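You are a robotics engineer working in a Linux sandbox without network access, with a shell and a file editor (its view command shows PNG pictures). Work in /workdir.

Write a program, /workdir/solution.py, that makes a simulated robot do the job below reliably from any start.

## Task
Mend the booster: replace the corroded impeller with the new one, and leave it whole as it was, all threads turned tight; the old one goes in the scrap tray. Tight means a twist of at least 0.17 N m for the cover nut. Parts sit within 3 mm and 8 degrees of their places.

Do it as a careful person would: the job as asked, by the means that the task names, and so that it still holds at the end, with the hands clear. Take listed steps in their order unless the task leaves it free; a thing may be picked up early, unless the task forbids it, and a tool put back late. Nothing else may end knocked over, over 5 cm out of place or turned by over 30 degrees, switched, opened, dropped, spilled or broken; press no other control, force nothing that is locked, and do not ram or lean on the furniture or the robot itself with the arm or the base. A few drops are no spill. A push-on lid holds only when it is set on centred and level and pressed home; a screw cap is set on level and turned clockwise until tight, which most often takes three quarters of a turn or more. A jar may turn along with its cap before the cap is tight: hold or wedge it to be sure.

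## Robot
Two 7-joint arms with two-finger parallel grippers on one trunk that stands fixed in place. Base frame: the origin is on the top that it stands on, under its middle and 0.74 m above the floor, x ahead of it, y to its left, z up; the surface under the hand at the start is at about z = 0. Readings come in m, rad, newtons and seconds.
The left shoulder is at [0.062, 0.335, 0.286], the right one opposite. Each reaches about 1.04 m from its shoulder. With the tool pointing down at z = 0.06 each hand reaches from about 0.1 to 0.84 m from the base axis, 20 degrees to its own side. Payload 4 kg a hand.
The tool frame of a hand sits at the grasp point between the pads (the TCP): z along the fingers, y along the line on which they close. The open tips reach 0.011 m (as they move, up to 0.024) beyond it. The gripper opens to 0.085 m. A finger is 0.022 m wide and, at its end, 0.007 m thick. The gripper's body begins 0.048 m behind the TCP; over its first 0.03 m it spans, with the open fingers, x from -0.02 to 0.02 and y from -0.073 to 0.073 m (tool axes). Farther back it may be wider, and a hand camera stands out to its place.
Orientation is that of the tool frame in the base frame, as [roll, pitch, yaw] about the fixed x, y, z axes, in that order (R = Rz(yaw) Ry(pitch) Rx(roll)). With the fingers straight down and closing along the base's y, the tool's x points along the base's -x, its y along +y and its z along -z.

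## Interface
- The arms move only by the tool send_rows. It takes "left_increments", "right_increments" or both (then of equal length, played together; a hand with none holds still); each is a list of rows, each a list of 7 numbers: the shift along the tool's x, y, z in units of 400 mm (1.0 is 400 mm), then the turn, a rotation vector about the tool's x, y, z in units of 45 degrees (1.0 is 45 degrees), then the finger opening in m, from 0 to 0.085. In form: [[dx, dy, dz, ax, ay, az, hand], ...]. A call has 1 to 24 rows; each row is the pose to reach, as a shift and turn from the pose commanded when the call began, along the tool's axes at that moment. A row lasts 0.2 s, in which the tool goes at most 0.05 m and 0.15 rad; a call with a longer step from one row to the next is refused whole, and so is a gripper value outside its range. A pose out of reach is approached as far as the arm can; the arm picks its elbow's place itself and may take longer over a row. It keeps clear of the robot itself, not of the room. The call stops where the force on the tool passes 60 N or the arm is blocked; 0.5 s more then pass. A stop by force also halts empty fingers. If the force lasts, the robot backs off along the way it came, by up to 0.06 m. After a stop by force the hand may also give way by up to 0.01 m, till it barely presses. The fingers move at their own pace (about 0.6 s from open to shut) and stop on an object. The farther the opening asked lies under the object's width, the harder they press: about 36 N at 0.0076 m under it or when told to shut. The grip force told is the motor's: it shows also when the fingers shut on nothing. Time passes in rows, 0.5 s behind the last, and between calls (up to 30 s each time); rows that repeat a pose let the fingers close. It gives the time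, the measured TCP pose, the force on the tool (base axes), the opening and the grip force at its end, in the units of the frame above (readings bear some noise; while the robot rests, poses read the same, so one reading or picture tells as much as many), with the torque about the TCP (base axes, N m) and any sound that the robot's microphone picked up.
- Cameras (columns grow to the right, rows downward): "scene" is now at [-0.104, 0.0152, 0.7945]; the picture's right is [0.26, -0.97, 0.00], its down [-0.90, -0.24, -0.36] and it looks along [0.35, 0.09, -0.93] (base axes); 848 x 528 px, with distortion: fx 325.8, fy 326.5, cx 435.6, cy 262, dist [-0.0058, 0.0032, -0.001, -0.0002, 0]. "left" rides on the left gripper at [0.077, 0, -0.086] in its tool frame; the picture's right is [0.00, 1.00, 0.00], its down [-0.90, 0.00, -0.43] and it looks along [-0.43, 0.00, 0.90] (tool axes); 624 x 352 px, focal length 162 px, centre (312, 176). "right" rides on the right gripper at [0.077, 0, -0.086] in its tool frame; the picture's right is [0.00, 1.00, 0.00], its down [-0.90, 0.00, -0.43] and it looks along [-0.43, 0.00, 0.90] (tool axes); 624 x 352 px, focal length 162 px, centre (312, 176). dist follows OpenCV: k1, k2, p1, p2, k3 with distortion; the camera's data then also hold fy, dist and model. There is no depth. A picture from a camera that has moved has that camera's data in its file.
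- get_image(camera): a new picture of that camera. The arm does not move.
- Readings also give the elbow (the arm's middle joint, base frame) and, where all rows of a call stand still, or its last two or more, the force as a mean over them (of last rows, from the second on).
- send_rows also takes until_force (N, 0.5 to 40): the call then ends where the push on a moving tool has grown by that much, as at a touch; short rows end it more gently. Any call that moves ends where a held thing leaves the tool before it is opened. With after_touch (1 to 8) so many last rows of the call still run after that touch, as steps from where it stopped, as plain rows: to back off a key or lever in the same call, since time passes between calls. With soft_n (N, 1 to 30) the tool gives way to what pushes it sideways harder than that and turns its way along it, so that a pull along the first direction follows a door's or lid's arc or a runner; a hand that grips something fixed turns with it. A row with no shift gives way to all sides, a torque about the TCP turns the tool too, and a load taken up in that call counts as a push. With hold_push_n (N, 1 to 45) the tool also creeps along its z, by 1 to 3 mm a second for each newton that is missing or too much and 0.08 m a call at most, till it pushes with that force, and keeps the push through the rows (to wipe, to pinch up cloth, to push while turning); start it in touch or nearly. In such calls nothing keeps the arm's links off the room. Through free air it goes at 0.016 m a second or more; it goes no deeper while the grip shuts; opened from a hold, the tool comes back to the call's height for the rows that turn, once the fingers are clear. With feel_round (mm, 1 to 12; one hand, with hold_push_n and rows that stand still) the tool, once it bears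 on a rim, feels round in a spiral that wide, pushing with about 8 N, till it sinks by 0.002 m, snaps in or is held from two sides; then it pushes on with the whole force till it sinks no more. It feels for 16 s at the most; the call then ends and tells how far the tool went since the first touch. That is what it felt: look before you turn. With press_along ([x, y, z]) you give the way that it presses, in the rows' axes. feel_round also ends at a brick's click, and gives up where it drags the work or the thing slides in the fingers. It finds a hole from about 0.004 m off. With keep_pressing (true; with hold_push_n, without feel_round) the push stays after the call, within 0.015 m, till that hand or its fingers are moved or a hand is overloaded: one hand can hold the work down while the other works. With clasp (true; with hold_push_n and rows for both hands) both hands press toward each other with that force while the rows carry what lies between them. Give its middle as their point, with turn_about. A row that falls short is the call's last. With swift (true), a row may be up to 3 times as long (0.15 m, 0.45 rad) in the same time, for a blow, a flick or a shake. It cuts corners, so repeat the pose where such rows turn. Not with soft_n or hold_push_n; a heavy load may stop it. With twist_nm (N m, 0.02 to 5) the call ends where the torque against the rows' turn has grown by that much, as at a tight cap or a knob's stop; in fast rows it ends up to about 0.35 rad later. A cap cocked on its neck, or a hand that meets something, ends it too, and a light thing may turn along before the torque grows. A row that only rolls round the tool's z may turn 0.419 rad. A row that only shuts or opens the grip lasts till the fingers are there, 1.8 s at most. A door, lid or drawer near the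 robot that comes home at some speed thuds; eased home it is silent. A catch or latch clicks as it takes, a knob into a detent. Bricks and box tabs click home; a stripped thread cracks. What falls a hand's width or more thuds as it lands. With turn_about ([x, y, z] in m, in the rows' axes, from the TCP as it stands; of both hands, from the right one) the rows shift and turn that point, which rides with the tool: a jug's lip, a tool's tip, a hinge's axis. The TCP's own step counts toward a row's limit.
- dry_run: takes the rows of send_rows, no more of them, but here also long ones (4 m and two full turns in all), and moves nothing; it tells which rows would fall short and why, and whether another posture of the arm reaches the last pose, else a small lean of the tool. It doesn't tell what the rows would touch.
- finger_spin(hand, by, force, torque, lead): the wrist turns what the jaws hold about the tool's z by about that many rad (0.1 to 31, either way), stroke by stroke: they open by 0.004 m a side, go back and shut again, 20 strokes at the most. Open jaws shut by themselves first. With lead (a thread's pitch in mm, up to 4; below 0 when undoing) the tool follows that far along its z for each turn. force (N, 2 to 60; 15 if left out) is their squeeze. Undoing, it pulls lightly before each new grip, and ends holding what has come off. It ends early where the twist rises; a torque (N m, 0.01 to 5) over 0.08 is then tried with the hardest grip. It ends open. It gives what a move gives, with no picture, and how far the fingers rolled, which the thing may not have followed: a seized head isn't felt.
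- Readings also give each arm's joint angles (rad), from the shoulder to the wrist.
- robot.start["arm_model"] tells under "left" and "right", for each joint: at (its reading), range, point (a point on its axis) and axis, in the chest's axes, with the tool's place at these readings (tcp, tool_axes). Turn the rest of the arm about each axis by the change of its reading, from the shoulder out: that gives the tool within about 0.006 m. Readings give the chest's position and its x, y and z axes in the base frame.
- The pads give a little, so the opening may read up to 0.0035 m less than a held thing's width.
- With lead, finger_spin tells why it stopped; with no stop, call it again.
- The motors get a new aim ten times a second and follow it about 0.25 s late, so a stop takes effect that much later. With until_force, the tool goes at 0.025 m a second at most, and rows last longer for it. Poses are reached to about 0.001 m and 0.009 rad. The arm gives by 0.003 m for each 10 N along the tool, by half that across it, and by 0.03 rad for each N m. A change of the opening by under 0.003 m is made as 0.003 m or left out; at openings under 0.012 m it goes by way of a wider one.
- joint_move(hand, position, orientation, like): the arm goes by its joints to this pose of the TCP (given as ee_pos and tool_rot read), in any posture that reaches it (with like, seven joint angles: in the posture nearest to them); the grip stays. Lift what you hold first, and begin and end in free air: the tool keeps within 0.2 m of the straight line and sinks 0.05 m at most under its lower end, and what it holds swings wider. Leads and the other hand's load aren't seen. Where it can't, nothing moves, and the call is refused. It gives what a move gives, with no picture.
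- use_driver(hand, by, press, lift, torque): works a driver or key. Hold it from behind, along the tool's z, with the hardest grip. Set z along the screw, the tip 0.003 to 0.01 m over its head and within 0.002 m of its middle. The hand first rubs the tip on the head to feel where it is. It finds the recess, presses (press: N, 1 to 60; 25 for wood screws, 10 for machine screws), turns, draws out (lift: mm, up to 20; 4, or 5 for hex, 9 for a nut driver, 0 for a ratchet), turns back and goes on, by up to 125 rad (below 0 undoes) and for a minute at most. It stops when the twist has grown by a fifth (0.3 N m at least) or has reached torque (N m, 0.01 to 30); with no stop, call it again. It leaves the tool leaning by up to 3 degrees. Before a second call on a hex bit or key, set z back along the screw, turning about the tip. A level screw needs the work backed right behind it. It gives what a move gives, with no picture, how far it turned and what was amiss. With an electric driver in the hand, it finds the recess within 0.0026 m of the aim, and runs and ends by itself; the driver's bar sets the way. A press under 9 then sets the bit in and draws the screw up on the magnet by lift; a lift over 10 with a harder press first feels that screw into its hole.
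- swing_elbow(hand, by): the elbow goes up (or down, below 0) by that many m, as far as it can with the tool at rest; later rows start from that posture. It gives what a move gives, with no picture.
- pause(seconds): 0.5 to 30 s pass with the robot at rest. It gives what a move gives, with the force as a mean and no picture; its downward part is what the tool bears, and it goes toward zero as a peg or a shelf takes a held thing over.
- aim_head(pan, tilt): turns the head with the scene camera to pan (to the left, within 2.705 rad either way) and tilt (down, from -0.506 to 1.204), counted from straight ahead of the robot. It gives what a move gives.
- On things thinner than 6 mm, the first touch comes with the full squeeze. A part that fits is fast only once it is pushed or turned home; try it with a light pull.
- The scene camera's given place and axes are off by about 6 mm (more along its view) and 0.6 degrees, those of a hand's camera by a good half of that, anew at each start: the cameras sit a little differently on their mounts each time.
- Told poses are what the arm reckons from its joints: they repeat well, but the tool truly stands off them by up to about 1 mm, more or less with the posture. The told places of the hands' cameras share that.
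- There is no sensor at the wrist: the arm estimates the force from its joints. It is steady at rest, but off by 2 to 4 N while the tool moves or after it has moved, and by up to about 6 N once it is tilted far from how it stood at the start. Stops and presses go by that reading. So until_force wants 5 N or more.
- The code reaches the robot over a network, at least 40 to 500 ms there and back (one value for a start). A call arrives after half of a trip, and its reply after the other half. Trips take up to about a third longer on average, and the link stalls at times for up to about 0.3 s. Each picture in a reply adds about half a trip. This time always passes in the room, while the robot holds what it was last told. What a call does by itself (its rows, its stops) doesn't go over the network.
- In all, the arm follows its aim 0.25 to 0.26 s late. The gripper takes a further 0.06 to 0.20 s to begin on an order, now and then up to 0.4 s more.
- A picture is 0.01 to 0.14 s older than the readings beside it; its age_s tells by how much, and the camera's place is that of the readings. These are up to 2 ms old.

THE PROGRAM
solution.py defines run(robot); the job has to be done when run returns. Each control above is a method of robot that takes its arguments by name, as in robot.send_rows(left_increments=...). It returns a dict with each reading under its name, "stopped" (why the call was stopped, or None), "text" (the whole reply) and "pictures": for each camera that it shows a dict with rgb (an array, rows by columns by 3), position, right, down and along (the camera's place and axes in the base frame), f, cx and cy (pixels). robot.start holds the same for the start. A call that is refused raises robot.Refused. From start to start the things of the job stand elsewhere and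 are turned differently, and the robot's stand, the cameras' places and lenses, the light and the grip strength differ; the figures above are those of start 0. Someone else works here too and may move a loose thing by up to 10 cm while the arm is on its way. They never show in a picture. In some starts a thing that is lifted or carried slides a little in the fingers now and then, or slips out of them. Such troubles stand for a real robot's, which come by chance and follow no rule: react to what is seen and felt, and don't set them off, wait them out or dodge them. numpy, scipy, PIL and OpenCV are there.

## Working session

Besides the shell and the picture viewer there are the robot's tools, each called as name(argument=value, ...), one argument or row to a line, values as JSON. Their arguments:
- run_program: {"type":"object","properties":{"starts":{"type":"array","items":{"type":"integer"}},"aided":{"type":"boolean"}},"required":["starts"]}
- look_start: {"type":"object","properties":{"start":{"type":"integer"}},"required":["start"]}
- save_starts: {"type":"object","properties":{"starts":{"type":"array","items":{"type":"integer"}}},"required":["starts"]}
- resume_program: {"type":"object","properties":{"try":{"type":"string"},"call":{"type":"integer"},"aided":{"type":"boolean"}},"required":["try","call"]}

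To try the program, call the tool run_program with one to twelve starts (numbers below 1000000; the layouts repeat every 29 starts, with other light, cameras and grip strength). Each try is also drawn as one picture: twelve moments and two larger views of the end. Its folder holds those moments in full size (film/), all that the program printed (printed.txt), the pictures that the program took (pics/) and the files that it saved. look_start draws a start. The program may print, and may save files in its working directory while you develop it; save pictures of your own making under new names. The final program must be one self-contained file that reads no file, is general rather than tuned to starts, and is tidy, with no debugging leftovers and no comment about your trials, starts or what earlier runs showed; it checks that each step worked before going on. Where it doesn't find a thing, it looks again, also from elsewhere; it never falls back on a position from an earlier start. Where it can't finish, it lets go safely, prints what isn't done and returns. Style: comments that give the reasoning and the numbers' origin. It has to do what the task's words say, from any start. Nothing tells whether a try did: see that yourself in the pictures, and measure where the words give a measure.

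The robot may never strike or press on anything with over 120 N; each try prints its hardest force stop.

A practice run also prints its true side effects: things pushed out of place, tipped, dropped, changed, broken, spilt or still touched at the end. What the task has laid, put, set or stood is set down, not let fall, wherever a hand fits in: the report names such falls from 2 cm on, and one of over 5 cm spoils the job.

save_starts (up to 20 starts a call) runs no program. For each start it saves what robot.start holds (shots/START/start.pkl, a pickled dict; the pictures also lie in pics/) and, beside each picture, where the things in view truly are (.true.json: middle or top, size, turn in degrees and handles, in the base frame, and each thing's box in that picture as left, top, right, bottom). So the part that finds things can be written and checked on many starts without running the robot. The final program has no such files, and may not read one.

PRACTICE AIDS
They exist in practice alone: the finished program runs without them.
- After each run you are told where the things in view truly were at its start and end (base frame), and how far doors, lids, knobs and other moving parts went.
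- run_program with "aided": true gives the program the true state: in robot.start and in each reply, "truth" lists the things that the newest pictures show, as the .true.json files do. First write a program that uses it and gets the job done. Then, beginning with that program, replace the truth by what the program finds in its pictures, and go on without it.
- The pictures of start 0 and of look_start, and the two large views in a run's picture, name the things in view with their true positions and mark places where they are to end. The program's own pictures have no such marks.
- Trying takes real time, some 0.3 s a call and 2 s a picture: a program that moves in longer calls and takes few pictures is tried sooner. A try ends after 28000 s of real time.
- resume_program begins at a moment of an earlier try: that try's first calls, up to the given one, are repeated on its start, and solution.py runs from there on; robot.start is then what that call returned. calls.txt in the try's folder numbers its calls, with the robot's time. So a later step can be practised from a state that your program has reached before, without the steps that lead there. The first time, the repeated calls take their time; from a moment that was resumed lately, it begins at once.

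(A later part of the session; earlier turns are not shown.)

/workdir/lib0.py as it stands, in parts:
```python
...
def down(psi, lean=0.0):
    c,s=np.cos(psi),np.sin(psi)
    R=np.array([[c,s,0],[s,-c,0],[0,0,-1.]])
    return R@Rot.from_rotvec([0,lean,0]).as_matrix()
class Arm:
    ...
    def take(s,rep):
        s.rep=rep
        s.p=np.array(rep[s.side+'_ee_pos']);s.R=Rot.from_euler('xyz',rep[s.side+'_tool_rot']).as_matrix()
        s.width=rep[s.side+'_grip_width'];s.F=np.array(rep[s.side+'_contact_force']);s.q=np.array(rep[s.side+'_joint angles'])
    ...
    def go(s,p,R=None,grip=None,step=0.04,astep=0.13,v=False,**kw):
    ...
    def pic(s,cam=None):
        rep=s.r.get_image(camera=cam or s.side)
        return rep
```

run_program(
  starts=[3],
  aided=true,
)

```text
start 3: the program ran to its end; ended at 184 s after 15 calls; force stops 0; side effects: none; picture: runs/004_start3/film.png
truly, at the start (base frame, m): new impeller middle [0.269, -0.274, 0.012], turned -157.0 degrees; pump cover middle [0.239, -0.03, 0.166], turned -90.0 degrees; cover nut middle [0.277, -0.077, 0.167], turned -90.0 degrees; cover nut middle [0.277, 0.017, 0.167], turned -90.0 degrees; cover nut middle [0.196, -0.03, 0.167], turned -90.0 degrees; booster scrap top [0.26, 0.17, 0.004], turned -90.0 degrees; leaflet middle [0.489, 0.126, 0.133], turned -101.0 degrees; thumb nut middle [0.396, -0.342, 0.008], turned -90.0 degrees; thumb nut middle [0.339, -0.342, 0.008], turned -90.0 degrees; scrap tray middle [0.26, 0.17, 0.014], turned -90.0 degrees; thumb nut middle [0.282, -0.342, 0.008], turned -90.0 degrees; thumb nut middle [0.225, -0.342, 0.008], turned -90.0 degrees; white slat middle [0.415, -0.485, 0.033], turned -90.0 degrees; green slat middle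 [0.373, -0.485, 0.033], turned -90.0 degrees; white slat middle [0.331, -0.485, 0.033], turned -90.0 degrees; white slat middle [0.289, -0.485, 0.033], turned -90.0 degrees
truly, at the end (base frame, m): new impeller middle [0.269, -0.274, 0.012], turned -157.0 degrees; pump cover middle [0.239, -0.03, 0.166], turned -90.0 degrees; cover nut middle [0.277, -0.077, 0.172], turned -87.0 degrees; cover nut middle [0.277, 0.017, 0.167], turned -90.0 degrees; cover nut middle [0.196, -0.03, 0.167], turned -90.0 degrees; booster scrap top [0.26, 0.17, 0.004], turned -90.0 degrees; leaflet middle [0.489, 0.126, 0.133], turned -101.0 degrees; scrap tray middle [0.26, 0.17, 0.014], turned -90.0 degrees; thumb nut middle [0.282, -0.342, 0.008], turned -90.0 degrees; thumb nut middle [0.225, -0.342, 0.008], turned -90.0 degrees; thumb nut middle [0.339, -0.342, 0.008], turned -90.0 degrees; thumb nut middle [0.396, -0.342, 0.008], turned -90.0 degrees; white slat middle [0.289, -0.485, 0.033], turned -90.0 degrees; green slat middle [0.247, -0.485, 0.033], turned -90.0 degrees; white slat middle [0.331, -0.485, 0.033], turned -90.0 degrees; white slat middle [0.205, -0.485, 0.033], turned -90.0 degrees
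.9] | right_mean force: [0.02, -0.78, -0.89] | right_wrist_torque: [0.08, -0.14, -0.03] | right_grip_width: 0.0381 | right_grasp_force: 0.0 | right_joint angles: [-0.096, 0.84, -1.637, 2.011, 0.871, 1.325, 2.892] | right_elbow: [0.366, -0.3721, 0.5721] | fingers rolled: -6.301 | strokes: 3 ['stopped', 'text', 'clock', 'chest position', 'chest axes', 'head pan, tilt', 'fingers rolled', 'strokes', 'truth', 'pictures']
[([0.277, -0.077, 0.169], -88.0, 0), ([0.277, 0.017, 0.167], -90.0, 0), ([0.196, -0.03, 0.167], -90.0, 0)]
clock: 110.2 | right_ee_pos: [0.2767, -0.0777, 0.1929] | right_tool_rot: [3.138, 0.002, -1.525] | right_contact_force: [-0.4, -0.3, 0.8] | right_mean force: [-0.31, -0.23, 0.83] | right_wrist_torque: [-0.03, -0.27, -0.04] | right_grip_width: 0.0381 | right_grasp_force: 0.1 | right_joint angles: [-0.101, 0.812, -1.614, 2.007, 0.846, 1.304, 2.936] | right_elbow: [0.3579, -0.372, 0.5801] | fingers rolled: -6.301 | strokes: 3 ['stopped', 'text', 'clock', 'chest position', 'chest axes', 'head pan, tilt', 'fingers rolled', 'strokes', 'truth', 'pictures']
[([0.277, -0.077, 0.17], -88.0, 0), ([0.277, 0.017, 0.167], -90.0, 0), ([0.196, -0.03, 0.167], -90.0, 0)]
clock: 146.8 | right_ee_pos: [0.2764, -0.0774, 0.1941] | right_tool_rot: [-3.141, 0.004, -1.512] | right_contact_force: [0.3, -1.0, 0.3] | right_mean force: [0.28, -0.99, 0.33] | right_wrist_torque: [0.11, -0.1, 0.02] | right_grip_width: 0.0381 | right_grasp_force: 0.2 | right_joint angles: [-0.103, 0.798, -1.609, 2.007, 0.84, 1.295, 2.958] | right_elbow: [0.354, -0.372, 0.5839] | fingers rolled: -6.301 | strokes: 3 ['stopped', 'text', 'clock', 'chest position', 'chest axes', 'head pan, tilt', 'fingers rolled', 'strokes', 'truth', 'pictures']
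[([0.277, -0.077, 0.171], -88.0, 0), ([0.277, 0.017, 0.167], -90.0, 0), ([0.196, -0.03, 0.167], -90.0, 0)]
clock: 183.6 | right_ee_pos: [0.2766, -0.0771, 0.1959] | right_tool_rot: [-3.14, 0.002, -1.495] | right_contact_force: [0.6, -0.9, 0.4] | right_mean force: [0.71, -0.9, 0.43] | right_wrist_torque: [0.06, -0.12, 0.12] | right_grip_width: 0.0381 | right_grasp_force: 0.0 | right_joint angles: [-0.099, 0.808, -1.621, 2.002, 0.845, 1.311, 2.964] | right_elbow: [0.357, -0.372, 0.5812] | fingers rolled: -6.301 | strokes: 3 ['stopped', 'text', 'clock', 'chest position', 'chest axes', 'head pan, tilt', 'fingers rolled', 'strokes', 'truth', 'pictures']
[([0.277, -0.077, 0.172], -87.0, 0), ([0.277, 0.017, 0.167], -90.0, 0), ([0.196, -0.03, 0.167], -90.0, 0)]
```

```bash
cd /workdir; head -8 runs/004_start3/printed.txt | cut -c1-700; cat runs/004_start3/calls.txt | tr '\n' ';'; cat > main.py <<'E'
def short(rep,side='right'):
    return ' | '.join(l for l in rep['text'].split('\n') if not l.startswith(('left' if side=='right' else 'right','chest','head')))
def run(robot):
    R=Arm(robot,'right');L=Arm(robot,'left')
    for k in range(3):
        rep=robot.finger_spin(hand='right',by=-12,lead=-1.0)
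        print(short(rep),[k for k in rep if not k.startswith(('left','right'))]);R.take(rep)
        rep=R.pic();print([(t['centre'],t['yaw'],t['tilt']) for t in rep['truth'] if t['name']=='cover nut'])
        if R.rep['right_grasp_force']>5: break
    R.cp,R.cR=R.p.copy(),R.R.copy()
    R.grip=0.02
    R.go(R.p+[0,0,0.03]);rep=R.pic();print([(t['centre'],t['yaw'],t['tilt']) for t in rep['truth'] if t['name']=='cover nut'])
E
cat lib0.py main.py > solution.py
```

```text
go left [0.35 0.35 0.42] -> [0.3495 0.3495 0.4204] rot err [-0.     0.002 -0.   ] F [-0.1 -1.2 -0.2] w 0.0852 q [ 1.051 -0.148  0.958  1.573  0.12   1.656  3.056] t 3.7 None []
go right [ 0.277 -0.077  0.25 ] -> [ 0.2772 -0.0766  0.2503] rot err [ 0.0016 -0.003  -0.0022] F [1.4 0.5 0.4] w 0.0396 q [ 0.206  0.201 -0.768  1.894  0.157  1.112  0.539] t 7.0 None []
go right [ 0.277 -0.077  0.189] -> [ 0.277  -0.0768  0.1892] rot err [ 0.0016 -0.004  -0.0052] F [ 0.1 -0.3  0.7] w 0.0396 q [ 0.271  0.298 -0.73   2.016  0.25   0.92   0.443] t 8.2 None []
clock: 36.4 | right_ee_pos: [0.2765, -0.0775, 0.1904] | right_tool_rot: [-3.14, 0.0, -1.56] | right_contact_force: [-0.1, -0.4, -0.6] | right_mean force: [-0.15, -0.47, -0.56] | right_wrist_torque: [0.01, -0.23, -0.04] | right_grip_width: 0.0381 | right_grasp_force: 0.0 | right_joint angles: [-0.082, 0.883, -1.674, 2.012, 0.904, 1.37, 2.826] | right_elbow: [0.379, -0.3689, 0.558] | fingers rolled: -6.301 | strokes: 3 ['stopped', 'text', 'clock', 'chest position', 'chest axes', 'head pan, tilt', 'fingers rolled', 'strokes', 'truth', 'pictures']
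[([0.277, -0.077, 0.168], -89.0, 0), ([0.277, 0.017, 0.167], -90.0, 0), ([0.196, -0.03, 0.167], -90.0, 0)]
clock: 73.3 | right_ee_pos: [0.2764, -0.0772, 0.1914] | right_tool_rot: [3.139, 0.003, -1.539] | right_contact_force: [0.1, -0.8, -0.9] | right_mean force: [0.02, -0.78, -0.89] | right_wrist_torque: [0.08, -0.14, -0.03] | right_grip_width: 0.0381 | right_grasp_force: 0.0 | right_joint angles: [-0.096, 0.84, -1.637, 2.011, 0.871, 1.325, 2.892] | right_elbow: [0.366, -0.3721, 0.5721] | fingers rolled: -6.301 | strokes: 3 ['stopped', 'text', 'clock', 'chest position', 'chest axes', 'head pan, tilt', 'fingers rolled', 'strokes', 'truth', 'pictures']
[([0.277, -0.077, 0.169], -88.0, 0), ([0.277, 0.017, 0.167], -90.0, 0), ([0.196, -0.03, 0.167], -90.0, 0)]
clock: 110.2 | right_ee_pos: [0.2767, -0.0777, 0.1929] | right_tool_rot: [3.138, 0.002, -1.525] | right_contact_force: [-0.4, -0.3, 0.8] | right_mean force: [-0.31, -0.23, 0.83] | right_wrist_torque: [-0.03, -0.27, -0.04] | right_grip_width: 0.0381 | right_grasp_force: 0.1 | right_joint angles: [-0.101, 0.812, -1.614, 2.007, 0.846, 1.304, 2.936] | right_elbow: [0.3579, -0.372, 0.5801] | fingers rolled: -6.301 | strokes: 3 ['stopped', 'text', 'clock', 'chest position', 'chest axes', 'head pan, tilt', 'fingers rolled', 'strokes', 'truth', 'pictures']
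1 3.7 s send_rows;2 7.0 s send_rows;3 7.1 s get_image;4 8.2 s send_rows;5 8.4 s get_image;6 36.4 s finger_spin;7 36.5 s get_image;8 73.3 s finger_spin;9 73.5 s get_image;10 110.2 s finger_spin;11 110.4 s get_image;12 146.8 s finger_spin;13 146.9 s get_image;14 183.6 s finger_spin;15 183.7 s get_image;
```

resume_program(
  try="004_start3",
  call=14,
  aided=true,
)

```text
start 3: the program ran to its end; ended at 220 s after 4 calls; force stops 0; side effects: booster nut0 is still touched; picture: runs/005_start3/film.png
truly, at the start (base frame, m): new impeller middle [0.269, -0.274, 0.012], turned -157.0 degrees; pump cover middle [0.239, -0.03, 0.166], turned -90.0 degrees; cover nut middle [0.277, -0.077, 0.167], turned -90.0 degrees; cover nut middle [0.277, 0.017, 0.167], turned -90.0 degrees; cover nut middle [0.196, -0.03, 0.167], turned -90.0 degrees; booster scrap top [0.26, 0.17, 0.004], turned -90.0 degrees; leaflet middle [0.489, 0.126, 0.133], turned -101.0 degrees; thumb nut middle [0.396, -0.342, 0.008], turned -90.0 degrees; thumb nut middle [0.339, -0.342, 0.008], turned -90.0 degrees; scrap tray middle [0.26, 0.17, 0.014], turned -90.0 degrees; thumb nut middle [0.282, -0.342, 0.008], turned -90.0 degrees; thumb nut middle [0.225, -0.342, 0.008], turned -90.0 degrees; white slat middle [0.415, -0.485, 0.033], turned -90.0 degrees; green slat middle [0.373, -0.485, 0.033], turned -90.0 degrees; white slat middle [0.331, -0.485, 0.033], turned -90.0 degrees; white slat middle [0.289, -0.485, 0.033], turned -90.0 degrees
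truly, at the end (base frame, m): new impeller middle [0.269, -0.274, 0.012], turned -157.0 degrees; pump cover middle [0.239, -0.03, 0.166], turned -90.0 degrees; cover nut middle [0.277, -0.077, 0.208], turned -77.0 degrees; cover nut middle [0.277, 0.017, 0.167], turned -90.0 degrees; cover nut middle [0.196, -0.03, 0.167], turned -90.0 degrees; booster scrap top [0.26, 0.17, 0.004], turned -90.0 degrees; leaflet middle [0.489, 0.126, 0.133], turned -101.0 degrees; scrap tray middle [0.26, 0.17, 0.014], turned -90.0 degrees; thumb nut middle [0.282, -0.342, 0.008], turned -90.0 degrees; thumb nut middle [0.225, -0.342, 0.008], turned -90.0 degrees; thumb nut middle [0.339, -0.342, 0.008], turned -90.0 degrees; thumb nut middle [0.396, -0.342, 0.008], turned -90.0 degrees
clock: 218.0 | right_ee_pos: [0.2766, -0.0768, 0.2016] | right_tool_rot: [3.138, 0.005, -1.323] | right_contact_force: [0.3, 0.4, -1.0] | right_wrist_torque: [-0.18, -0.16, 0.03] | right_grip_width: 0.0248 | right_grasp_force: 33.8 | right_joint angles: [-0.068, 0.969, -1.778, 1.99, 0.937, 1.491, 3.0] | right_elbow: [0.401, -0.3669, 0.5292] | fingers rolled: -6.458 | strokes: 3 | stopped: it has come off its thread and is still held ['stopped', 'text', 'clock', 'chest position', 'chest axes', 'head pan, tilt', 'fingers rolled', 'strokes', 'truth', 'pictures']
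[([0.277, -0.077, 0.178], -77.0, 0), ([0.277, 0.017, 0.167], -90.0, 0), ([0.196, -0.03, 0.167], -90.0, 0)]
go right [ 0.2766 -0.0768  0.2316] -> [ 0.276  -0.0765  0.2317] rot err [0. 0. 0.] F [ 0.2 -0.6 -0.4] w 0.0248 q [-0.052  1.004 -1.894  1.932  0.927  1.625  2.965] t 219.6 None []
[([0.277, -0.077, 0.208], -77.0, 0), ([0.277, 0.017, 0.167], -90.0, 0), ([0.196, -0.03, 0.167], -90.0, 0)]
```

```bash
cd /workdir; cat > main.py <<'E'
def short(rep,side='right'):
    return ' | '.join(l for l in rep['text'].split('\n') if not l.startswith(('left' if side=='right' else 'right','chest','head')))
def tr(rep):
    print([(t['name'],t['centre'],t['size'],t['yaw'],t['tilt']) for t in rep['truth'] if t['name'] in('cover nut','pump cover','corroded impeller','new impeller')])
def sync(R):
    R.cp,R.cR=R.p.copy(),R.R.copy()
def run(robot):
    R=Arm(robot,'right');L=Arm(robot,'left')
    T={t['name']:t for t in robot.start['truth']}
    nuts=[np.array(t['centre']) for t in robot.start['truth'] if t['name']=='cover nut']
    c=np.mean(nuts,axis=0)
    L.go([0.35,0.35,0.42])
    for n,park in zip(nuts,[(0.38,-0.27),(0.38,-0.21),(0.44,-0.24)]):
        R.go([n[0],n[1],0.25],down(0),0.04)
        R.go([n[0],n[1],0.189])
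        for k in range(3):
            rep=robot.finger_spin(hand='right',by=-31,lead=-1.0)
            print(short(rep));R.take(rep)
            if R.rep['right_grasp_force']>5: break
        sync(R);R.grip=0.015
        R.go(R.p+[0,0,0.02]);tr(R.pic())
        R.go(R.p+[0,0,0.03])
        R.go([park[0],park[1],0.25],down(0))
        R.go([park[0],park[1],0.045])
        rep=R.go([park[0],park[1],0.02],step=0.004,until_force=5);print(short(rep));sync(R)
        R.go(R.p,grip=0.045);tr(R.pic())
        R.go([park[0],park[1],0.06]);R.pic()
        R.go([park[0],park[1],0.25])
    for psi in (0,np.pi/2,np.pi,-np.pi/2+2*np.pi):
        if psi>4: R.go([c[0],c[1],0.21],down(np.pi/2));R.go([c[0],c[1],0.21],down(0))
        R.go([c[0],c[1],0.25 if psi==0 else 0.21],down(psi),0.085);R.go([c[0],c[1],0.21]);R.pic()
    R.go([c[0],c[1],0.21],down(0),0.05)
    R.go([c[0],c[1],0.193]);R.pic()
    R.go([c[0],c[1],0.193],grip=0.0);tr(R.pic())
    R.go([c[0],c[1],0.225],step=0.005);tr(R.pic())
    R.go([c[0],c[1],0.26])
    R.go([0.28,-0.165,0.26],down(0))
    R.go([0.28,-0.165,0.06])
    rep=R.go([0.28,-0.165,0.02],step=0.004,until_force=5);print(short(rep));sync(R)
    R.go(R.p,grip=0.06);tr(R.pic())
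    R.go([0.28,-0.165,0.08]);R.pic()
    R.go([0.28,-0.165,0.25])
    for psi in (np.pi/2,0,-np.pi/2):
        R.go([c[0],c[1],0.25 if psi>1 else 0.2],down(psi),0.085);R.go([c[0],c[1],0.2]);tr(R.pic())
E
cat lib0.py main.py > solution.py
```

```text
(no output)
```

run_program(
  starts=[3],
  aided=true,
)

```text
start 3: the program ran to its end; ended at 513 s after 86 calls; force stops 0; side effects: none; picture: runs/006_start3/film.png
truly, at the start (base frame, m): new impeller middle [0.269, -0.274, 0.012], turned -157.0 degrees; pump cover middle [0.239, -0.03, 0.166], turned -90.0 degrees; cover nut middle [0.277, -0.077, 0.167], turned -90.0 degrees; cover nut middle [0.277, 0.017, 0.167], turned -90.0 degrees; cover nut middle [0.196, -0.03, 0.167], turned -90.0 degrees; booster scrap top [0.26, 0.17, 0.004], turned -90.0 degrees; leaflet middle [0.489, 0.126, 0.133], turned -101.0 degrees; thumb nut middle [0.396, -0.342, 0.008], turned -90.0 degrees; thumb nut middle [0.339, -0.342, 0.008], turned -90.0 degrees; scrap tray middle [0.26, 0.17, 0.014], turned -90.0 degrees; thumb nut middle [0.282, -0.342, 0.008], turned -90.0 degrees; thumb nut middle [0.225, -0.342, 0.008], turned -90.0 degrees; white slat middle [0.415, -0.485, 0.033], turned -90.0 degrees; green slat middle [0.373, -0.485, 0.033], turned -90.0 degrees; white slat middle [0.331, -0.485, 0.033], turned -90.0 degrees; white slat middle [0.289, -0.485, 0.033], turned -90.0 degrees
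truly, at the end (base frame, m): new impeller middle [0.269, -0.274, 0.012], turned -157.0 degrees; pump cover middle [0.24, -0.03, 0.166], turned -90.0 degrees; cover nut middle [0.277, -0.077, 0.173], turned 90.0 degrees; cover nut middle [0.277, 0.017, 0.173], turned -122.0 degrees; cover nut middle [0.196, -0.03, 0.167], turned -90.0 degrees; booster scrap top [0.26, 0.17, 0.004], turned -90.0 degrees; scrap tray middle [0.26, 0.17, 0.014], turned -90.0 degrees; leaflet middle [0.489, 0.126, 0.133], turned -101.0 degrees; thumb nut middle [0.225, -0.342, 0.008], turned -90.0 degrees; thumb nut middle [0.282, -0.342, 0.008], turned -90.0 degrees; thumb nut middle [0.339, -0.342, 0.008], turned -90.0 degrees; thumb nut middle [0.396, -0.342, 0.008], turned -90.0 degrees
0.7 -0.2] w 0.0604 q [ 0.147  0.454 -0.634  2.354  0.597  0.483 -1.272] t 497.6 None []
go right [ 0.28  -0.165  0.25 ] -> [ 0.2809 -0.1649  0.2494] rot err [ 0.0022  0.002  -0.    ] F [ 0.4 -0.1 -0.6] w 0.0604 q [-0.332  0.03  -0.976  2.044  0.028  1.079 -0.654] t 499.5 None []
go right [ 0.25 -0.03  0.25] -> [ 0.2506 -0.03    0.2502] rot err [ 0.0016 -0.     -0.0012] F [-0.6 -1.  -0.3] w 0.0852 q [ 0.087  0.447 -1.272  1.829  0.456  1.21   0.072] t 502.7 None []
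go right [ 0.25 -0.03  0.2 ] -> [ 0.2506 -0.0299  0.1997] rot err [ 0.0016 -0.002   0.0018] F [ 0.4 -0.7  0.9] w 0.0852 q [ 0.162  0.504 -1.182  1.93   0.532  1.072 -0.002] t 503.8 None []
[('new impeller', [0.269, -0.274, 0.012], [0.058, 0.058, 0.023], -157.0, 0), ('pump cover', [0.24, -0.03, 0.166], [0.118, 0.111, 0.031], -90.0, 0), ('cover nut', [0.277, -0.077, 0.173], [0.025, 0.025, 0.018], 90.0, 0), ('cover nut', [0.277, 0.017, 0.173], [0.025, 0.025, 0.018], -122.0, 0), ('cover nut', [0.196, -0.03, 0.167], [0.025, 0.025, 0.018], -90.0, 0)]
go right [ 0.25 -0.03  0.2 ] -> [ 0.2506 -0.0297  0.2003] rot err [-0.0006 -0.      0.002 ] F [-1.  -0.5  0.5] w 0.0852 q [ 0.412  0.335 -0.756  1.937  0.276  0.976 -1.299] t 507.2 None []
go right [ 0.25 -0.03  0.2 ] -> [ 0.2505 -0.0298  0.1999] rot err [ 0.0006 -0.002   0.    ] F [-0.9 -0.3  0.6] w 0.0852 q [ 0.41   0.337 -0.757  1.937  0.276  0.976 -1.295] t 508.1 None []
[('new impeller', [0.269, -0.274, 0.012], [0.058, 0.058, 0.023], -157.0, 0), ('pump cover', [0.24, -0.03, 0.166], [0.118, 0.111, 0.031], -90.0, 0), ('cover nut', [0.277, -0.077, 0.173], [0.025, 0.025, 0.018], 90.0, 0), ('cover nut', [0.277, 0.017, 0.173], [0.025, 0.025, 0.018], -122.0, 0), ('cover nut', [0.196, -0.03, 0.167], [0.025, 0.025, 0.018], -90.0, 0)]
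go right [ 0.25 -0.03  0.2 ] -> [ 0.2511 -0.0293  0.2001] rot err [-0.0006 -0.003   0.0042] F [-0.7  0.1  0.8] w 0.0852 q [ 0.698  0.267 -0.372  1.946  0.117  0.946 -2.702] t 511.6 None []
go right [ 0.25 -0.03  0.2 ] -> [ 0.2509 -0.0294  0.1999] rot err [ 0.0006 -0.003   0.0012] F [-0.7  0.2  0.8] w 0.0852 q [ 0.698  0.267 -0.372  1.946  0.119  0.946 -2.7  ] t 512.4 None []
[('new impeller', [0.269, -0.274, 0.012], [0.058, 0.058, 0.023], -157.0, 0), ('pump cover', [0.24, -0.03, 0.166], [0.118, 0.111, 0.031], -90.0, 0), ('cover nut', [0.277, -0.077, 0.173], [0.025, 0.025, 0.018], 90.0, 0), ('cover nut', [0.277, 0.017, 0.173], [0.025, 0.025, 0.018], -122.0, 0), ('cover nut', [0.196, -0.03, 0.167], [0.025, 0.025, 0.018], -90.0, 0)]
```

```bash
cd /workdir; cat runs/006_start3/printed.txt | sed -e 's/rot err \[[^]]*\]//' -e 's/right_//g' | cut -c1-420 | grep -v "^go right.* None \[\]$"; grep -c . runs/006_start3/calls.txt;  ls runs/006_start3/pics/*.png
```

```text
go left [0.35 0.35 0.42] -> [0.3498 0.3496 0.4198]  F [-0.7 -0.8  0.1] w 0.0852 q [ 1.04  -0.145  0.953  1.573  0.119  1.653  3.06 ] t 3.7 None []
clock: 77.4 | ee_pos: [0.2767, -0.0768, 0.1922] | tool_rot: [3.133, -0.002, -1.232] | contact_force: [1.1, -0.7, 1.6] | mean force: [1.09, -0.61, 1.64] | wrist_torque: [-0.06, -0.02, -0.1] | grip_width: 0.0376 | grasp_force: 0.0 | joint angles: [-0.047, 1.014, -1.787, 2.002, 0.97, 1.515, 3.053] | elbow: [0.4129, -0.36, 0.5139] | fingers rolled: -12.566 | strokes: 5
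clock: 145.6 | ee_pos: [0.2762, -0.0768, 0.1944] | tool_rot: [3.141, -0.009, -1.228] | contact_force: [-0.2, -1.1, 0.2] | mean force: [-0.27, -1.09, 0.17] | wrist_torque: [0.19, -0.28, -0.09] | grip_width: 0.0372 | grasp_force: 0.2 | joint angles: [-0.045, 0.993, -1.777, 2.0, 0.963, 1.508, 3.06] | elbow: [0.408, -0.3591, 0.5212] | fingers rolled: -12.566 | strokes: 5
clock: 214.3 | ee_pos: [0.2763, -0.0771, 0.1969] | tool_rot: [-3.129, -0.008, -1.235] | contact_force: [-0.6, -0.6, 0.9] | mean force: [-0.66, -0.72, 0.91] | wrist_torque: [0.02, -0.26, 0.04] | grip_width: 0.0372 | grasp_force: 0.0 | joint angles: [-0.024, 1.047, -1.841, 2.005, 0.998, 1.58, 2.995] | elbow: [0.4211, -0.353, 0.5021] | fingers rolled: -12.566 | strokes: 5
[('new impeller', [0.269, -0.274, 0.012], [0.058, 0.058, 0.023], -157.0, 0), ('pump cover', [0.239, -0.03, 0.166], [0.118, 0.111, 0.031], -90.0, 0), ('cover nut', [0.277, -0.077, 0.173], [0.025, 0.025, 0.018], -86.0, 0), ('cover nut', [0.277, 0.017, 0.167], [0.025, 0.025, 0.018], -90.0, 0), ('cover nut', [0.196, -0.03, 0.167], [0.025, 0.025, 0.018], -90.0, 0)]
clock: 220.8 | ee_pos: [0.3067, -0.1425, 0.2057] | tool_rot: [-3.131, -0.009, -1.016] | contact_force: [-1.0, 0.7, 1.3] | wrist_torque: [0.0, -0.3, -0.07] | grip_width: 0.0151 | grasp_force: 0.2 | joint angles: [-0.042, 1.386, -2.241, 2.059, 1.054, 2.049, 3.061] | elbow: [0.472, -0.363, 0.3678] | right hand out of reach, approached as far as the arm can: row 7 (row 7: joint 6, 7 at its end (1 is at the shoulder); sho
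[('new impeller', [0.269, -0.274, 0.012], [0.058, 0.058, 0.023], -157.0, 0), ('pump cover', [0.239, -0.03, 0.166], [0.118, 0.111, 0.031], -90.0, 0), ('cover nut', [0.277, -0.077, 0.173], [0.025, 0.025, 0.018], -86.0, 0), ('cover nut', [0.277, 0.017, 0.167], [0.025, 0.025, 0.018], -90.0, 0), ('cover nut', [0.196, -0.03, 0.167], [0.025, 0.025, 0.018], -90.0, 0)]
clock: 296.8 | ee_pos: [0.2761, 0.0162, 0.1924] | tool_rot: [-3.122, -0.002, -1.36] | contact_force: [0.1, 0.6, 1.4] | mean force: [0.11, 0.63, 1.37] | wrist_torque: [-0.12, -0.19, -0.1] | grip_width: 0.0376 | grasp_force: 0.0 | joint angles: [0.208, 0.929, -1.552, 1.792, 0.962, 1.429, 2.976] | elbow: [0.388, -0.2731, 0.543] | fingers rolled: -12.217 | strokes: 5
clock: 365.3 | ee_pos: [0.2762, 0.017, 0.1962] | tool_rot: [-3.133, 0.004, -1.353] | contact_force: [0.3, -1.3, -0.4] | mean force: [0.23, -1.23, -0.38] | wrist_torque: [0.17, -0.09, -0.16] | grip_width: 0.0372 | grasp_force: 0.0 | joint angles: [0.202, 0.848, -1.464, 1.782, 0.878, 1.351, 3.063] | elbow: [0.3668, -0.278, 0.569] | fingers rolled: -12.566 | strokes: 5
clock: 433.6 | ee_pos: [0.2764, 0.0166, 0.1986] | tool_rot: [-3.142, 0.012, -1.348] | contact_force: [-1.2, -0.9, 0.6] | mean force: [-1.15, -0.86, 0.65] | wrist_torque: [0.07, -0.48, 0.02] | grip_width: 0.0372 | grasp_force: 0.1 | joint angles: [0.188, 0.864, -1.492, 1.778, 0.883, 1.363, 3.067] | elbow: [0.372, -0.282, 0.5639] | fingers rolled: -12.566 | strokes: 5
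[('new impeller', [0.269, -0.274, 0.012], [0.058, 0.058, 0.023], -157.0, 0), ('pump cover', [0.239, -0.03, 0.166], [0.118, 0.111, 0.031], -90.0, 0), ('cover nut', [0.277, -0.077, 0.173], [0.025, 0.025, 0.018], 69.0, 0), ('cover nut', [0.277, 0.017, 0.173], [0.025, 0.025, 0.018], -122.0, 0), ('cover nut', [0.196, -0.03, 0.167], [0.025, 0.025, 0.018], -90.0, 0)]
clock: 440.9 | ee_pos: [0.322, -0.0953, 0.1759] | tool_rot: [-3.135, 0.012, -1.056] | contact_force: [-0.8, -0.4, 0.3] | wrist_torque: [-0.02, -0.33, 0.05] | grip_width: 0.0151 | grasp_force: 0.0 | joint angles: [0.047, 1.473, -2.169, 1.995, 1.21, 2.049, 3.065] | elbow: [0.4779, -0.326, 0.3319] | right hand out of reach, approached as far as the arm can: row 8 (row 8: joint 6, 7 at its end (1 is at the shoulder); sho
[('new impeller', [0.269, -0.274, 0.012], [0.058, 0.058, 0.023], -157.0, 0), ('pump cover', [0.239, -0.03, 0.166], [0.118, 0.111, 0.031], -90.0, 0), ('cover nut', [0.277, -0.077, 0.173], [0.025, 0.025, 0.018], 69.0, 0), ('cover nut', [0.277, 0.017, 0.173], [0.025, 0.025, 0.018], -122.0, 0), ('cover nut', [0.196, -0.03, 0.167], [0.025, 0.025, 0.018], -90.0, 0)]
go right [ 0.196 -0.03   0.189] -> [ 0.2392 -0.0652  0.1903]  F [ 1.  -2.   1.2] w 0.0405 q [ 0.302  1.211 -1.969  2.047  1.08   1.904  2.731] t 447.4 stopped in row 4 (right hand): the arm was blocked (hand on something outside); the commanded pose is now the measured one []
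clock: 449.9 | ee_pos: [0.2393, -0.0653, 0.1903] | tool_rot: [-3.06, -0.148, -1.091] | contact_force: [0.2, 0.2, -1.2] | mean force: [0.24, 0.2, -1.27] | wrist_torque: [-0.11, -0.18, 0.07] | grip_width: 0.0 | grasp_force: 23.4 | joint angles: [0.3, 1.215, -1.972, 2.049, 1.082, 1.904, 2.737] | elbow: [0.4391, -0.227, 0.4381] | stops so far: 1 | fingers rolled: 0.0 | strokes: 0 | stopped: the jaws are shut, and hold no
[('new impeller', [0.269, -0.274, 0.012], [0.058, 0.058, 0.023], -157.0, 0), ('pump cover', [0.239, -0.03, 0.166], [0.118, 0.111, 0.031], -89.0, 0), ('cover nut', [0.277, -0.077, 0.173], [0.025, 0.025, 0.018], 90.0, 0), ('cover nut', [0.277, 0.017, 0.173], [0.025, 0.025, 0.018], -122.0, 0), ('cover nut', [0.196, -0.03, 0.167], [0.025, 0.025, 0.018], -89.0, 0)]
clock: 455.9 | ee_pos: [0.2879, -0.1106, 0.2206] | tool_rot: [-3.084, -0.129, -0.883] | contact_force: [-0.7, -0.6, 0.3] | wrist_torque: [0.03, -0.31, 0.02] | grip_width: 0.0148 | grasp_force: 0.0 | joint angles: [0.119, 1.267, -2.155, 2.04, 1.056, 2.046, 3.072] | elbow: [0.459, -0.2979, 0.416] | right hand out of reach, approached as far as the arm can: row 5 (row 5: joint 6, 7 at its end (1 is at the shoulder); sho
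[('new impeller', [0.269, -0.274, 0.012], [0.058, 0.058, 0.023], -157.0, 0), ('pump cover', [0.239, -0.03, 0.166], [0.118, 0.111, 0.031], -89.0, 0), ('cover nut', [0.277, -0.077, 0.173], [0.025, 0.025, 0.018], 90.0, 0), ('cover nut', [0.277, 0.017, 0.173], [0.025, 0.025, 0.018], -122.0, 0), ('cover nut', [0.196, -0.03, 0.167], [0.025, 0.025, 0.018], -89.0, 0)]
[('new impeller', [0.269, -0.274, 0.012], [0.058, 0.058, 0.023], -157.0, 0), ('pump cover', [0.239, -0.03, 0.166], [0.118, 0.111, 0.031], -89.0, 0), ('cover nut', [0.277, -0.077, 0.173], [0.025, 0.025, 0.018], 90.0, 0), ('cover nut', [0.277, 0.017, 0.173], [0.025, 0.025, 0.018], -122.0, 0), ('cover nut', [0.196, -0.03, 0.167], [0.025, 0.025, 0.018], -89.0, 0)]
go right [ 0.25  -0.03   0.225] -> [ 0.2457 -0.0308  0.222 ]  F [-0.2 -0.3 -0.1] w 0.0 q [ 0.192  0.541 -1.367  1.927  0.716  1.237  0.555] t 484.9 stopped in row 7 (right hand): the held thing left the tool; the commanded pose is now the measured one []
[('new impeller', [0.269, -0.274, 0.012], [0.058, 0.058, 0.023], -157.0, 0), ('pump cover', [0.24, -0.03, 0.166], [0.118, 0.111, 0.031], -90.0, 0), ('cover nut', [0.277, -0.077, 0.173], [0.025, 0.025, 0.018], 90.0, 0), ('cover nut', [0.277, 0.017, 0.173], [0.025, 0.025, 0.018], -122.0, 0), ('cover nut', [0.196, -0.03, 0.167], [0.025, 0.025, 0.018], -90.0, 0)]
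go right [ 0.28  -0.165  0.02 ] -> [ 0.2792 -0.1654  0.0241]  F [-0.1 -0.3  1.9] w 0.0 q [ 0.386  0.588 -0.339  2.409  0.838  0.251 -1.492] t 495.1 stopped in row 10 (right hand): the force on the tool changed by as much as was asked; the commanded pose now lies on the row's line, as far along as the tool got []
clock: 495.1 | ee_pos: [0.2792, -0.1654, 0.0241] | tool_rot: [3.141, 0.0, 0.0] | contact_force: [-0.1, -0.3, 1.9] | wrist_torque: [-0.01, -0.22, 0.14] | grip_width: 0.0 | grasp_force: 25.0 | joint angles: [0.386, 0.588, -0.339, 2.409, 0.838, 0.251, -1.492] | elbow: [0.277, -0.2479, 0.637] | right joints allow a turn about the tool's z of: [3.665, -5.236] | stops so far: 1 | stopped in row 10 (right hand): the force o
[('new impeller', [0.269, -0.274, 0.012], [0.058, 0.058, 0.023], -157.0, 0), ('pump cover', [0.24, -0.03, 0.166], [0.118, 0.111, 0.031], -90.0, 0), ('cover nut', [0.277, -0.077, 0.173], [0.025, 0.025, 0.018], 90.0, 0), ('cover nut', [0.277, 0.017, 0.173], [0.025, 0.025, 0.018], -122.0, 0), ('cover nut', [0.196, -0.03, 0.167], [0.025, 0.025, 0.018], -90.0, 0)]
[('new impeller', [0.269, -0.274, 0.012], [0.058, 0.058, 0.023], -157.0, 0), ('pump cover', [0.24, -0.03, 0.166], [0.118, 0.111, 0.031], -90.0, 0), ('cover nut', [0.277, -0.077, 0.173], [0.025, 0.025, 0.018], 90.0, 0), ('cover nut', [0.277, 0.017, 0.173], [0.025, 0.025, 0.018], -122.0, 0), ('cover nut', [0.196, -0.03, 0.167], [0.025, 0.025, 0.018], -90.0, 0)]
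[('new impeller', [0.269, -0.274, 0.012], [0.058, 0.058, 0.023], -157.0, 0), ('pump cover', [0.24, -0.03, 0.166], [0.118, 0.111, 0.031], -90.0, 0), ('cover nut', [0.277, -0.077, 0.173], [0.025, 0.025, 0.018], 90.0, 0), ('cover nut', [0.277, 0.017, 0.173], [0.025, 0.025, 0.018], -122.0, 0), ('cover nut', [0.196, -0.03, 0.167], [0.025, 0.025, 0.018], -90.0, 0)]
[('new impeller', [0.269, -0.274, 0.012], [0.058, 0.058, 0.023], -157.0, 0), ('pump cover', [0.24, -0.03, 0.166], [0.118, 0.111, 0.031], -90.0, 0), ('cover nut', [0.277, -0.077, 0.173], [0.025, 0.025, 0.018], 90.0, 0), ('cover nut', [0.277, 0.017, 0.173], [0.025, 0.025, 0.018], -122.0, 0), ('cover nut', [0.196, -0.03, 0.167], [0.025, 0.025, 0.018], -90.0, 0)]
86
runs/006_start3/pics/000_left.png
runs/006_start3/pics/000_right.png
runs/006_start3/pics/000_scene.png
runs/006_start3/pics/012_right.png
runs/006_start3/pics/018_right.png
runs/006_start3/pics/020_right.png
runs/006_start3/pics/032_right.png
runs/006_start3/pics/038_right.png
runs/006_start3/pics/040_right.png
runs/006_start3/pics/046_right.png
runs/006_start3/pics/053_right.png
runs/006_start3/pics/055_right.png
runs/006_start3/pics/059_right.png
runs/006_start3/pics/062_right.png
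runs/006_start3/pics/065_right.png
runs/006_start3/pics/070_right.png
runs/006_start3/pics/073_right.png
runs/006_start3/pics/076_right.png
runs/006_start3/pics/078_right.png
runs/006_start3/pics/084_right.png
runs/006_start3/pics/086_right.png
runs/006_start3/pics/090_right.png
runs/006_start3/pics/093_right.png
runs/006_start3/pics/097_right.png
```

```bash
cd /workdir; grep -o "right hand out of reach.*" runs/006_start3/printed.txt | head -2; cat > lib0.py <<'E'
import numpy as np, cv2, pickle
from scipy.spatial.transform import Rotation as Rot
def down(psi, lean=0.0):
    c,s=np.cos(psi),np.sin(psi)
    R=np.array([[c,s,0],[s,-c,0],[0,0,-1.]])
    return R@Rot.from_rotvec([0,lean,0]).as_matrix()
def short(rep,side='right'):
    return ' | '.join(l.replace(side+'_','') for l in rep['text'].split('\n') if not l.startswith(('left' if side=='right' else 'right','chest','head')))
def tr(rep):
    print('TRUTH',[(t['name'][:9],t['centre'],t['yaw'],t['tilt']) for t in rep['truth'] if t['name'] in('cover nut','pump cover','corroded impeller','new impeller')])
class Arm:
    def __init__(s,robot,side):
        s.r=robot;s.side=side;s.take(robot.start);s.grip=min(0.085,s.width);s.sync()
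    def sync(s): s.cp,s.cR=s.p.copy(),s.R.copy()
    def take(s,rep):
        s.rep=rep
        s.p=np.array(rep[s.side+'_ee_pos']);s.R=Rot.from_euler('xyz',rep[s.side+'_tool_rot']).as_matrix()
        s.width=rep[s.side+'_grip_width'];s.F=np.array(rep[s.side+'_contact_force']);s.q=np.array(rep[s.side+'_joint angles'])
        s.T=np.array(rep[s.side+'_wrist_torque'])
    def send(s,rows,**kw):
        rep=s.r.send_rows(**{s.side+'_increments':rows},**kw)
        s.take(rep);l=np.array(rows[-1]);s.grip=l[6]
        s.cp=s.cp+s.cR@(l[:3]*0.4);s.cR=s.cR@Rot.from_rotvec(l[3:6]*np.pi/4).as_matrix()
        print('go',s.side[0],np.round(s.cp,4),'d',np.round((s.p-s.cp)*1e3,1),'r',np.round(Rot.from_matrix(s.cR.T@s.R).as_rotvec(),3),'psi %.2f'%np.arctan2(s.R[1,0],s.R[0,0]),'F',s.F,'T',s.T,'w',s.width,rep[s.side+'_grasp_force'],'q',np.round(s.q,2),'t',rep['clock'],rep['stopped'] or '', rep['text'][rep['text'].find('out of reach'):][:150] if 'out of reach' in rep['text'] else '')
        if rep['stopped'] or np.linalg.norm(s.cp-s.p)>0.004:
            s.sync();s.ok=False
        else: s.ok=True
        return rep
    def go(s,p,R=None,grip=None,step=0.04,astep=0.14,must=True,**kw):
        R=s.cR if R is None else R
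        if grip is not None: s.grip=grip
        while True:
            d=s.cR.T@(np.array(p)-s.cp);w=Rot.from_matrix(s.cR.T@R).as_rotvec()
            n=int(max(1,np.ceil(np.linalg.norm(d)/step),np.ceil(np.linalg.norm(w)/astep)))
            rows=[list(d*k/n/0.4)+list(w*k/n/(np.pi/4))+[s.grip] for k in range(1,n+1)]
            rep=s.send(rows[:24],**kw)
            if not s.ok and must and not kw: raise RuntimeError('move failed')
            if not s.ok or n<=24: return rep
    def roll(s,a,grip=None,**kw):
        n=int(np.ceil(abs(a)/0.41))
        return s.send([[0,0,0,0,0,a*k/n/(np.pi/4),s.grip if grip is None else grip] for k in range(1,n+1)],**kw)
    def face(s,psi):
        sg=1 if s.side=='right' else -1
        a=psi-np.arctan2(s.cR[1,0],s.cR[0,0])
        a=min([a+k*2*np.pi for k in(-2,-1,0,1,2)],key=lambda a:abs(s.q[6]+sg*a))
        if abs(a)>0.3: s.roll(-a)
        s.go(s.cp,down(psi))
    def pic(s,cam=None):
        return s.r.get_image(camera=cam or s.side)
E
cat > main.py <<'E'
def run(robot):
    R=Arm(robot,'right');L=Arm(robot,'left')
    nuts=[np.array(t['centre']) for t in robot.start['truth'] if t['name']=='cover nut']
    c=np.mean(nuts,axis=0)
    L.go([0.35,0.35,0.42])
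    for n,park in zip(nuts,[(0.38,-0.27),(0.38,-0.21),(0.44,-0.24)]):
        R.go([n[0],n[1],0.25],grip=0.04);R.face(-1.2)
        R.go([n[0],n[1],0.189])
        for k in range(7):
            R.send([[0,0,0,0,0,0,0.015]])
            R.roll(-4.5)
            R.send([[0,0,0,0,0,0,0.036]])
            R.roll(4.5)
            R.go(R.cp+[0,0,0.0007])
        tr(R.pic())
        for k in range(3):
            rep=robot.finger_spin(hand='right',by=-12,lead=-1.0)
            print(short(rep));R.take(rep)
            if 'come off' in str(rep['stopped']): break
        else: return
        R.sync();R.grip=0.015
        R.go(R.p+[0,0,0.02]);tr(R.pic())
        R.face(0)
        R.go(R.cp+[0,0,0.03])
        R.go([park[0],park[1],0.25],down(0))
        R.go([park[0],park[1],0.045])
        rep=R.go([park[0],park[1],0.02],step=0.004,until_force=5)
        R.go(R.p,grip=0.045);tr(R.pic())
        R.go([park[0],park[1],0.06]);R.pic()
        R.go([park[0],park[1],0.25])
    R.go([c[0],c[1],0.25],grip=0.085);R.go([c[0],c[1],0.21])
    for psi in (np.pi,np.pi/2,-1.5,0):
        R.face(psi);R.pic()
    R.go([c[0],c[1],0.21],down(0),0.05)
    R.go([c[0],c[1],0.193]);R.pic()
    R.go([c[0],c[1],0.193],grip=0.0);tr(R.pic())
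    R.go([c[0],c[1],0.225],step=0.005);tr(R.pic())
    R.go([c[0],c[1],0.26])
    R.go([0.29,-0.175,0.26],down(0))
    R.go([0.29,-0.175,0.06])
    rep=R.go([0.29,-0.175,0.02],step=0.004,until_force=5)
    R.go(R.p,grip=0.06);tr(R.pic())
    R.go([0.29,-0.175,0.08]);R.pic()
    R.go([0.29,-0.175,0.25])
    R.go([c[0],c[1],0.25],grip=0.085);R.go([c[0],c[1],0.2])
    for psi in (np.pi,np.pi/2,-1.5,0):
        R.face(psi);tr(R.pic())
E
cat lib0.py main.py > solution.py
```

```text
right hand out of reach, approached as far as the arm can: row 7 (row 7: joint 6, 7 at its end (1 is at the shoulder); short by 0.005 m and 0.0 rad) | right joints allow a turn about the tool's z of: [6.283, 0.0]
right hand out of reach, approached as far as the arm can: row 8 (row 8: joint 6, 7 at its end (1 is at the shoulder); short by 0.005 m and 0.0 rad) | right joints allow a turn about the tool's z of: [6.283, 0.0]
```

run_program(
  starts=[3],
  aided=true,
)

```text
start 3: the program ran to its end; ended at 422 s after 98 calls; force stops 0; side effects: none; picture: runs/007_start3/film.png
truly, at the start (base frame, m): new impeller middle [0.269, -0.274, 0.012], turned -157.0 degrees; pump cover middle [0.239, -0.03, 0.166], turned -90.0 degrees; cover nut middle [0.277, -0.077, 0.167], turned -90.0 degrees; cover nut middle [0.277, 0.017, 0.167], turned -90.0 degrees; cover nut middle [0.196, -0.03, 0.167], turned -90.0 degrees; booster scrap top [0.26, 0.17, 0.004], turned -90.0 degrees; leaflet middle [0.489, 0.126, 0.133], turned -101.0 degrees; thumb nut middle [0.396, -0.342, 0.008], turned -90.0 degrees; thumb nut middle [0.339, -0.342, 0.008], turned -90.0 degrees; scrap tray middle [0.26, 0.17, 0.014], turned -90.0 degrees; thumb nut middle [0.282, -0.342, 0.008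], turned -90.0 degrees; thumb nut middle [0.225, -0.342, 0.008], turned -90.0 degrees; white slat middle [0.415, -0.485, 0.033], turned -90.0 degrees; green slat middle [0.373, -0.485, 0.033], turned -90.0 degrees; white slat middle [0.331, -0.485, 0.033], turned -90.0 degrees; white slat middle [0.289, -0.485, 0.033], turned -90.0 degrees
truly, at the end (base frame, m): new impeller middle [0.269, -0.274, 0.012], turned -157.0 degrees; pump cover middle [0.239, -0.03, 0.166], turned -90.0 degrees; cover nut middle [0.382, -0.27, 0.009], turned 163.0 degrees; cover nut middle [0.277, 0.017, 0.173], turned -138.0 degrees; cover nut middle [0.196, -0.03, 0.167], turned -90.0 degrees; booster scrap top [0.26, 0.17, 0.004], turned -90.0 degrees; scrap tray middle [0.26, 0.17, 0.014], turned -90.0 degrees; leaflet middle [0.489, 0.126, 0.133], turned -101.0 degrees; thumb nut middle [0.282, -0.342, 0.008], turned -90.0 degrees; thumb nut middle [0.225, -0.342, 0.008], turned -90.0 degrees; thumb nut middle [0.339, -0.342, 0.008], turned -90.0 degrees; thumb nut middle [0.396, -0.342, 0.008], turned -90.0 degrees
.7  
go r [0.277  0.017  0.1932] d [-1.6 -0.4 -0.9] r [ 0.001 -0.    -0.002] psi -1.20 F [ 0.1 -1.1  0.7] T [ 0.08 -0.14 -0.11] w 0.036 0.1 q [ 1.9   0.85  1.58  1.84 -0.86  1.4  -1.31] t 208.6  
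go r [0.277  0.017  0.1932] d [-0.4  0.   0.3] r [ 0.004 -0.    -0.003] psi -1.20 F [2.4 1.2 0.3] T [-0.09 -0.2  -0.01] w 0.0248 29.7 q [ 1.9   0.85  1.58  1.84 -0.86  1.4  -1.31] t 209.8  
go r [0.277  0.017  0.1932] d [-0.5 -0.8  1.3] r [-0.004 -0.005 -0.004] psi -2.98 F [ 1.1 -2.6  2.5] T [ 0.02 -0.12 -0.03] w 0.0245 29.2 q [ 0.21  1.02 -1.65  1.78  1.02  1.52  1.3 ] t 213.5  
go r [0.277  0.017  0.1932] d [-1.8 -0.4 -0.5] r [ 0.006 -0.002 -0.005] psi -2.98 F [ 0.1 -0.5  1.1] T [ 0.   -0.14  0.09] w 0.0364 0.0 q [ 0.22  1.02 -1.64  1.78  1.02  1.53  1.3 ] t 214.6  
go r [0.277  0.017  0.1932] d [-1.2 -0.3  0.5] r [ 0.007 -0.002  0.002] psi -1.20 F [-0.2 -0.3 -0.3] T [-0.07 -0.21  0.04] w 0.0364 0.1 q [ 1.9   0.85  1.59  1.84 -0.87  1.4  -1.31] t 218.3  
go r [0.277  0.017  0.1939] d [-1.2 -0.4 -0.7] r [-0.001 -0.002 -0.002] psi -1.20 F [0.5 0.4 0. ] T [-0.06 -0.06  0.01] w 0.0364 0.0 q [ 1.9   0.85  1.58  1.84 -0.86  1.4  -1.31] t 219.2  
TRUTH [('new impel', [0.269, -0.274, 0.012], -157.0, 0), ('pump cove', [0.239, -0.03, 0.166], -90.0, 0), ('cover nut', [0.382, -0.27, 0.009], 163.0, 0), ('cover nut', [0.277, 0.017, 0.172], -92.0, 0), ('cover nut', [0.196, -0.03, 0.167], -90.0, 0)]
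clock: 292.7 | ee_pos: [0.2761, 0.0164, 0.1957] | tool_rot: [3.138, 0.0, 1.333] | contact_force: [0.1, 0.1, 0.4] | mean force: [0.12, 0.09, 0.43] | wrist_torque: [-0.11, -0.16, -0.13] | grip_width: 0.0381 | grasp_force: 0.0 | joint angles: [0.962, 0.36, -0.068, 1.803, 0.033, 0.979, 0.29] | elbow: [0.149, -0.2121, 0.68] | fingers rolled: -11.99 | strokes: 5
clock: 360.0 | ee_pos: [0.2765, 0.0165, 0.1988] | tool_rot: [-3.138, 0.001, -2.423] | contact_force: [-0.5, -0.6, -0.2] | mean force: [-0.45, -0.61, -0.22] | wrist_torque: [0.07, -0.16, -0.05] | grip_width: 0.0381 | grasp_force: 0.1 | joint angles: [0.288, 0.611, -1.122, 1.773, 0.607, 1.15, 2.258] | elbow: [0.2901, -0.2709, 0.634] | fingers rolled: -12.008 | strokes: 6
clock: 422.3 | ee_pos: [0.2762, 0.0166, 0.2028] | tool_rot: [-3.137, 0.003, -1.395] | contact_force: [0.5, -0.7, -0.2] | mean force: [0.49, -0.65, -0.1] | wrist_torque: [0.06, -0.1, -0.08] | grip_width: 0.0376 | grasp_force: 0.0 | joint angles: [0.201, 0.817, -1.443, 1.768, 0.841, 1.34, 3.058] | elbow: [0.358, -0.2811, 0.5791] | fingers rolled: -10.489 | strokes: 5
```

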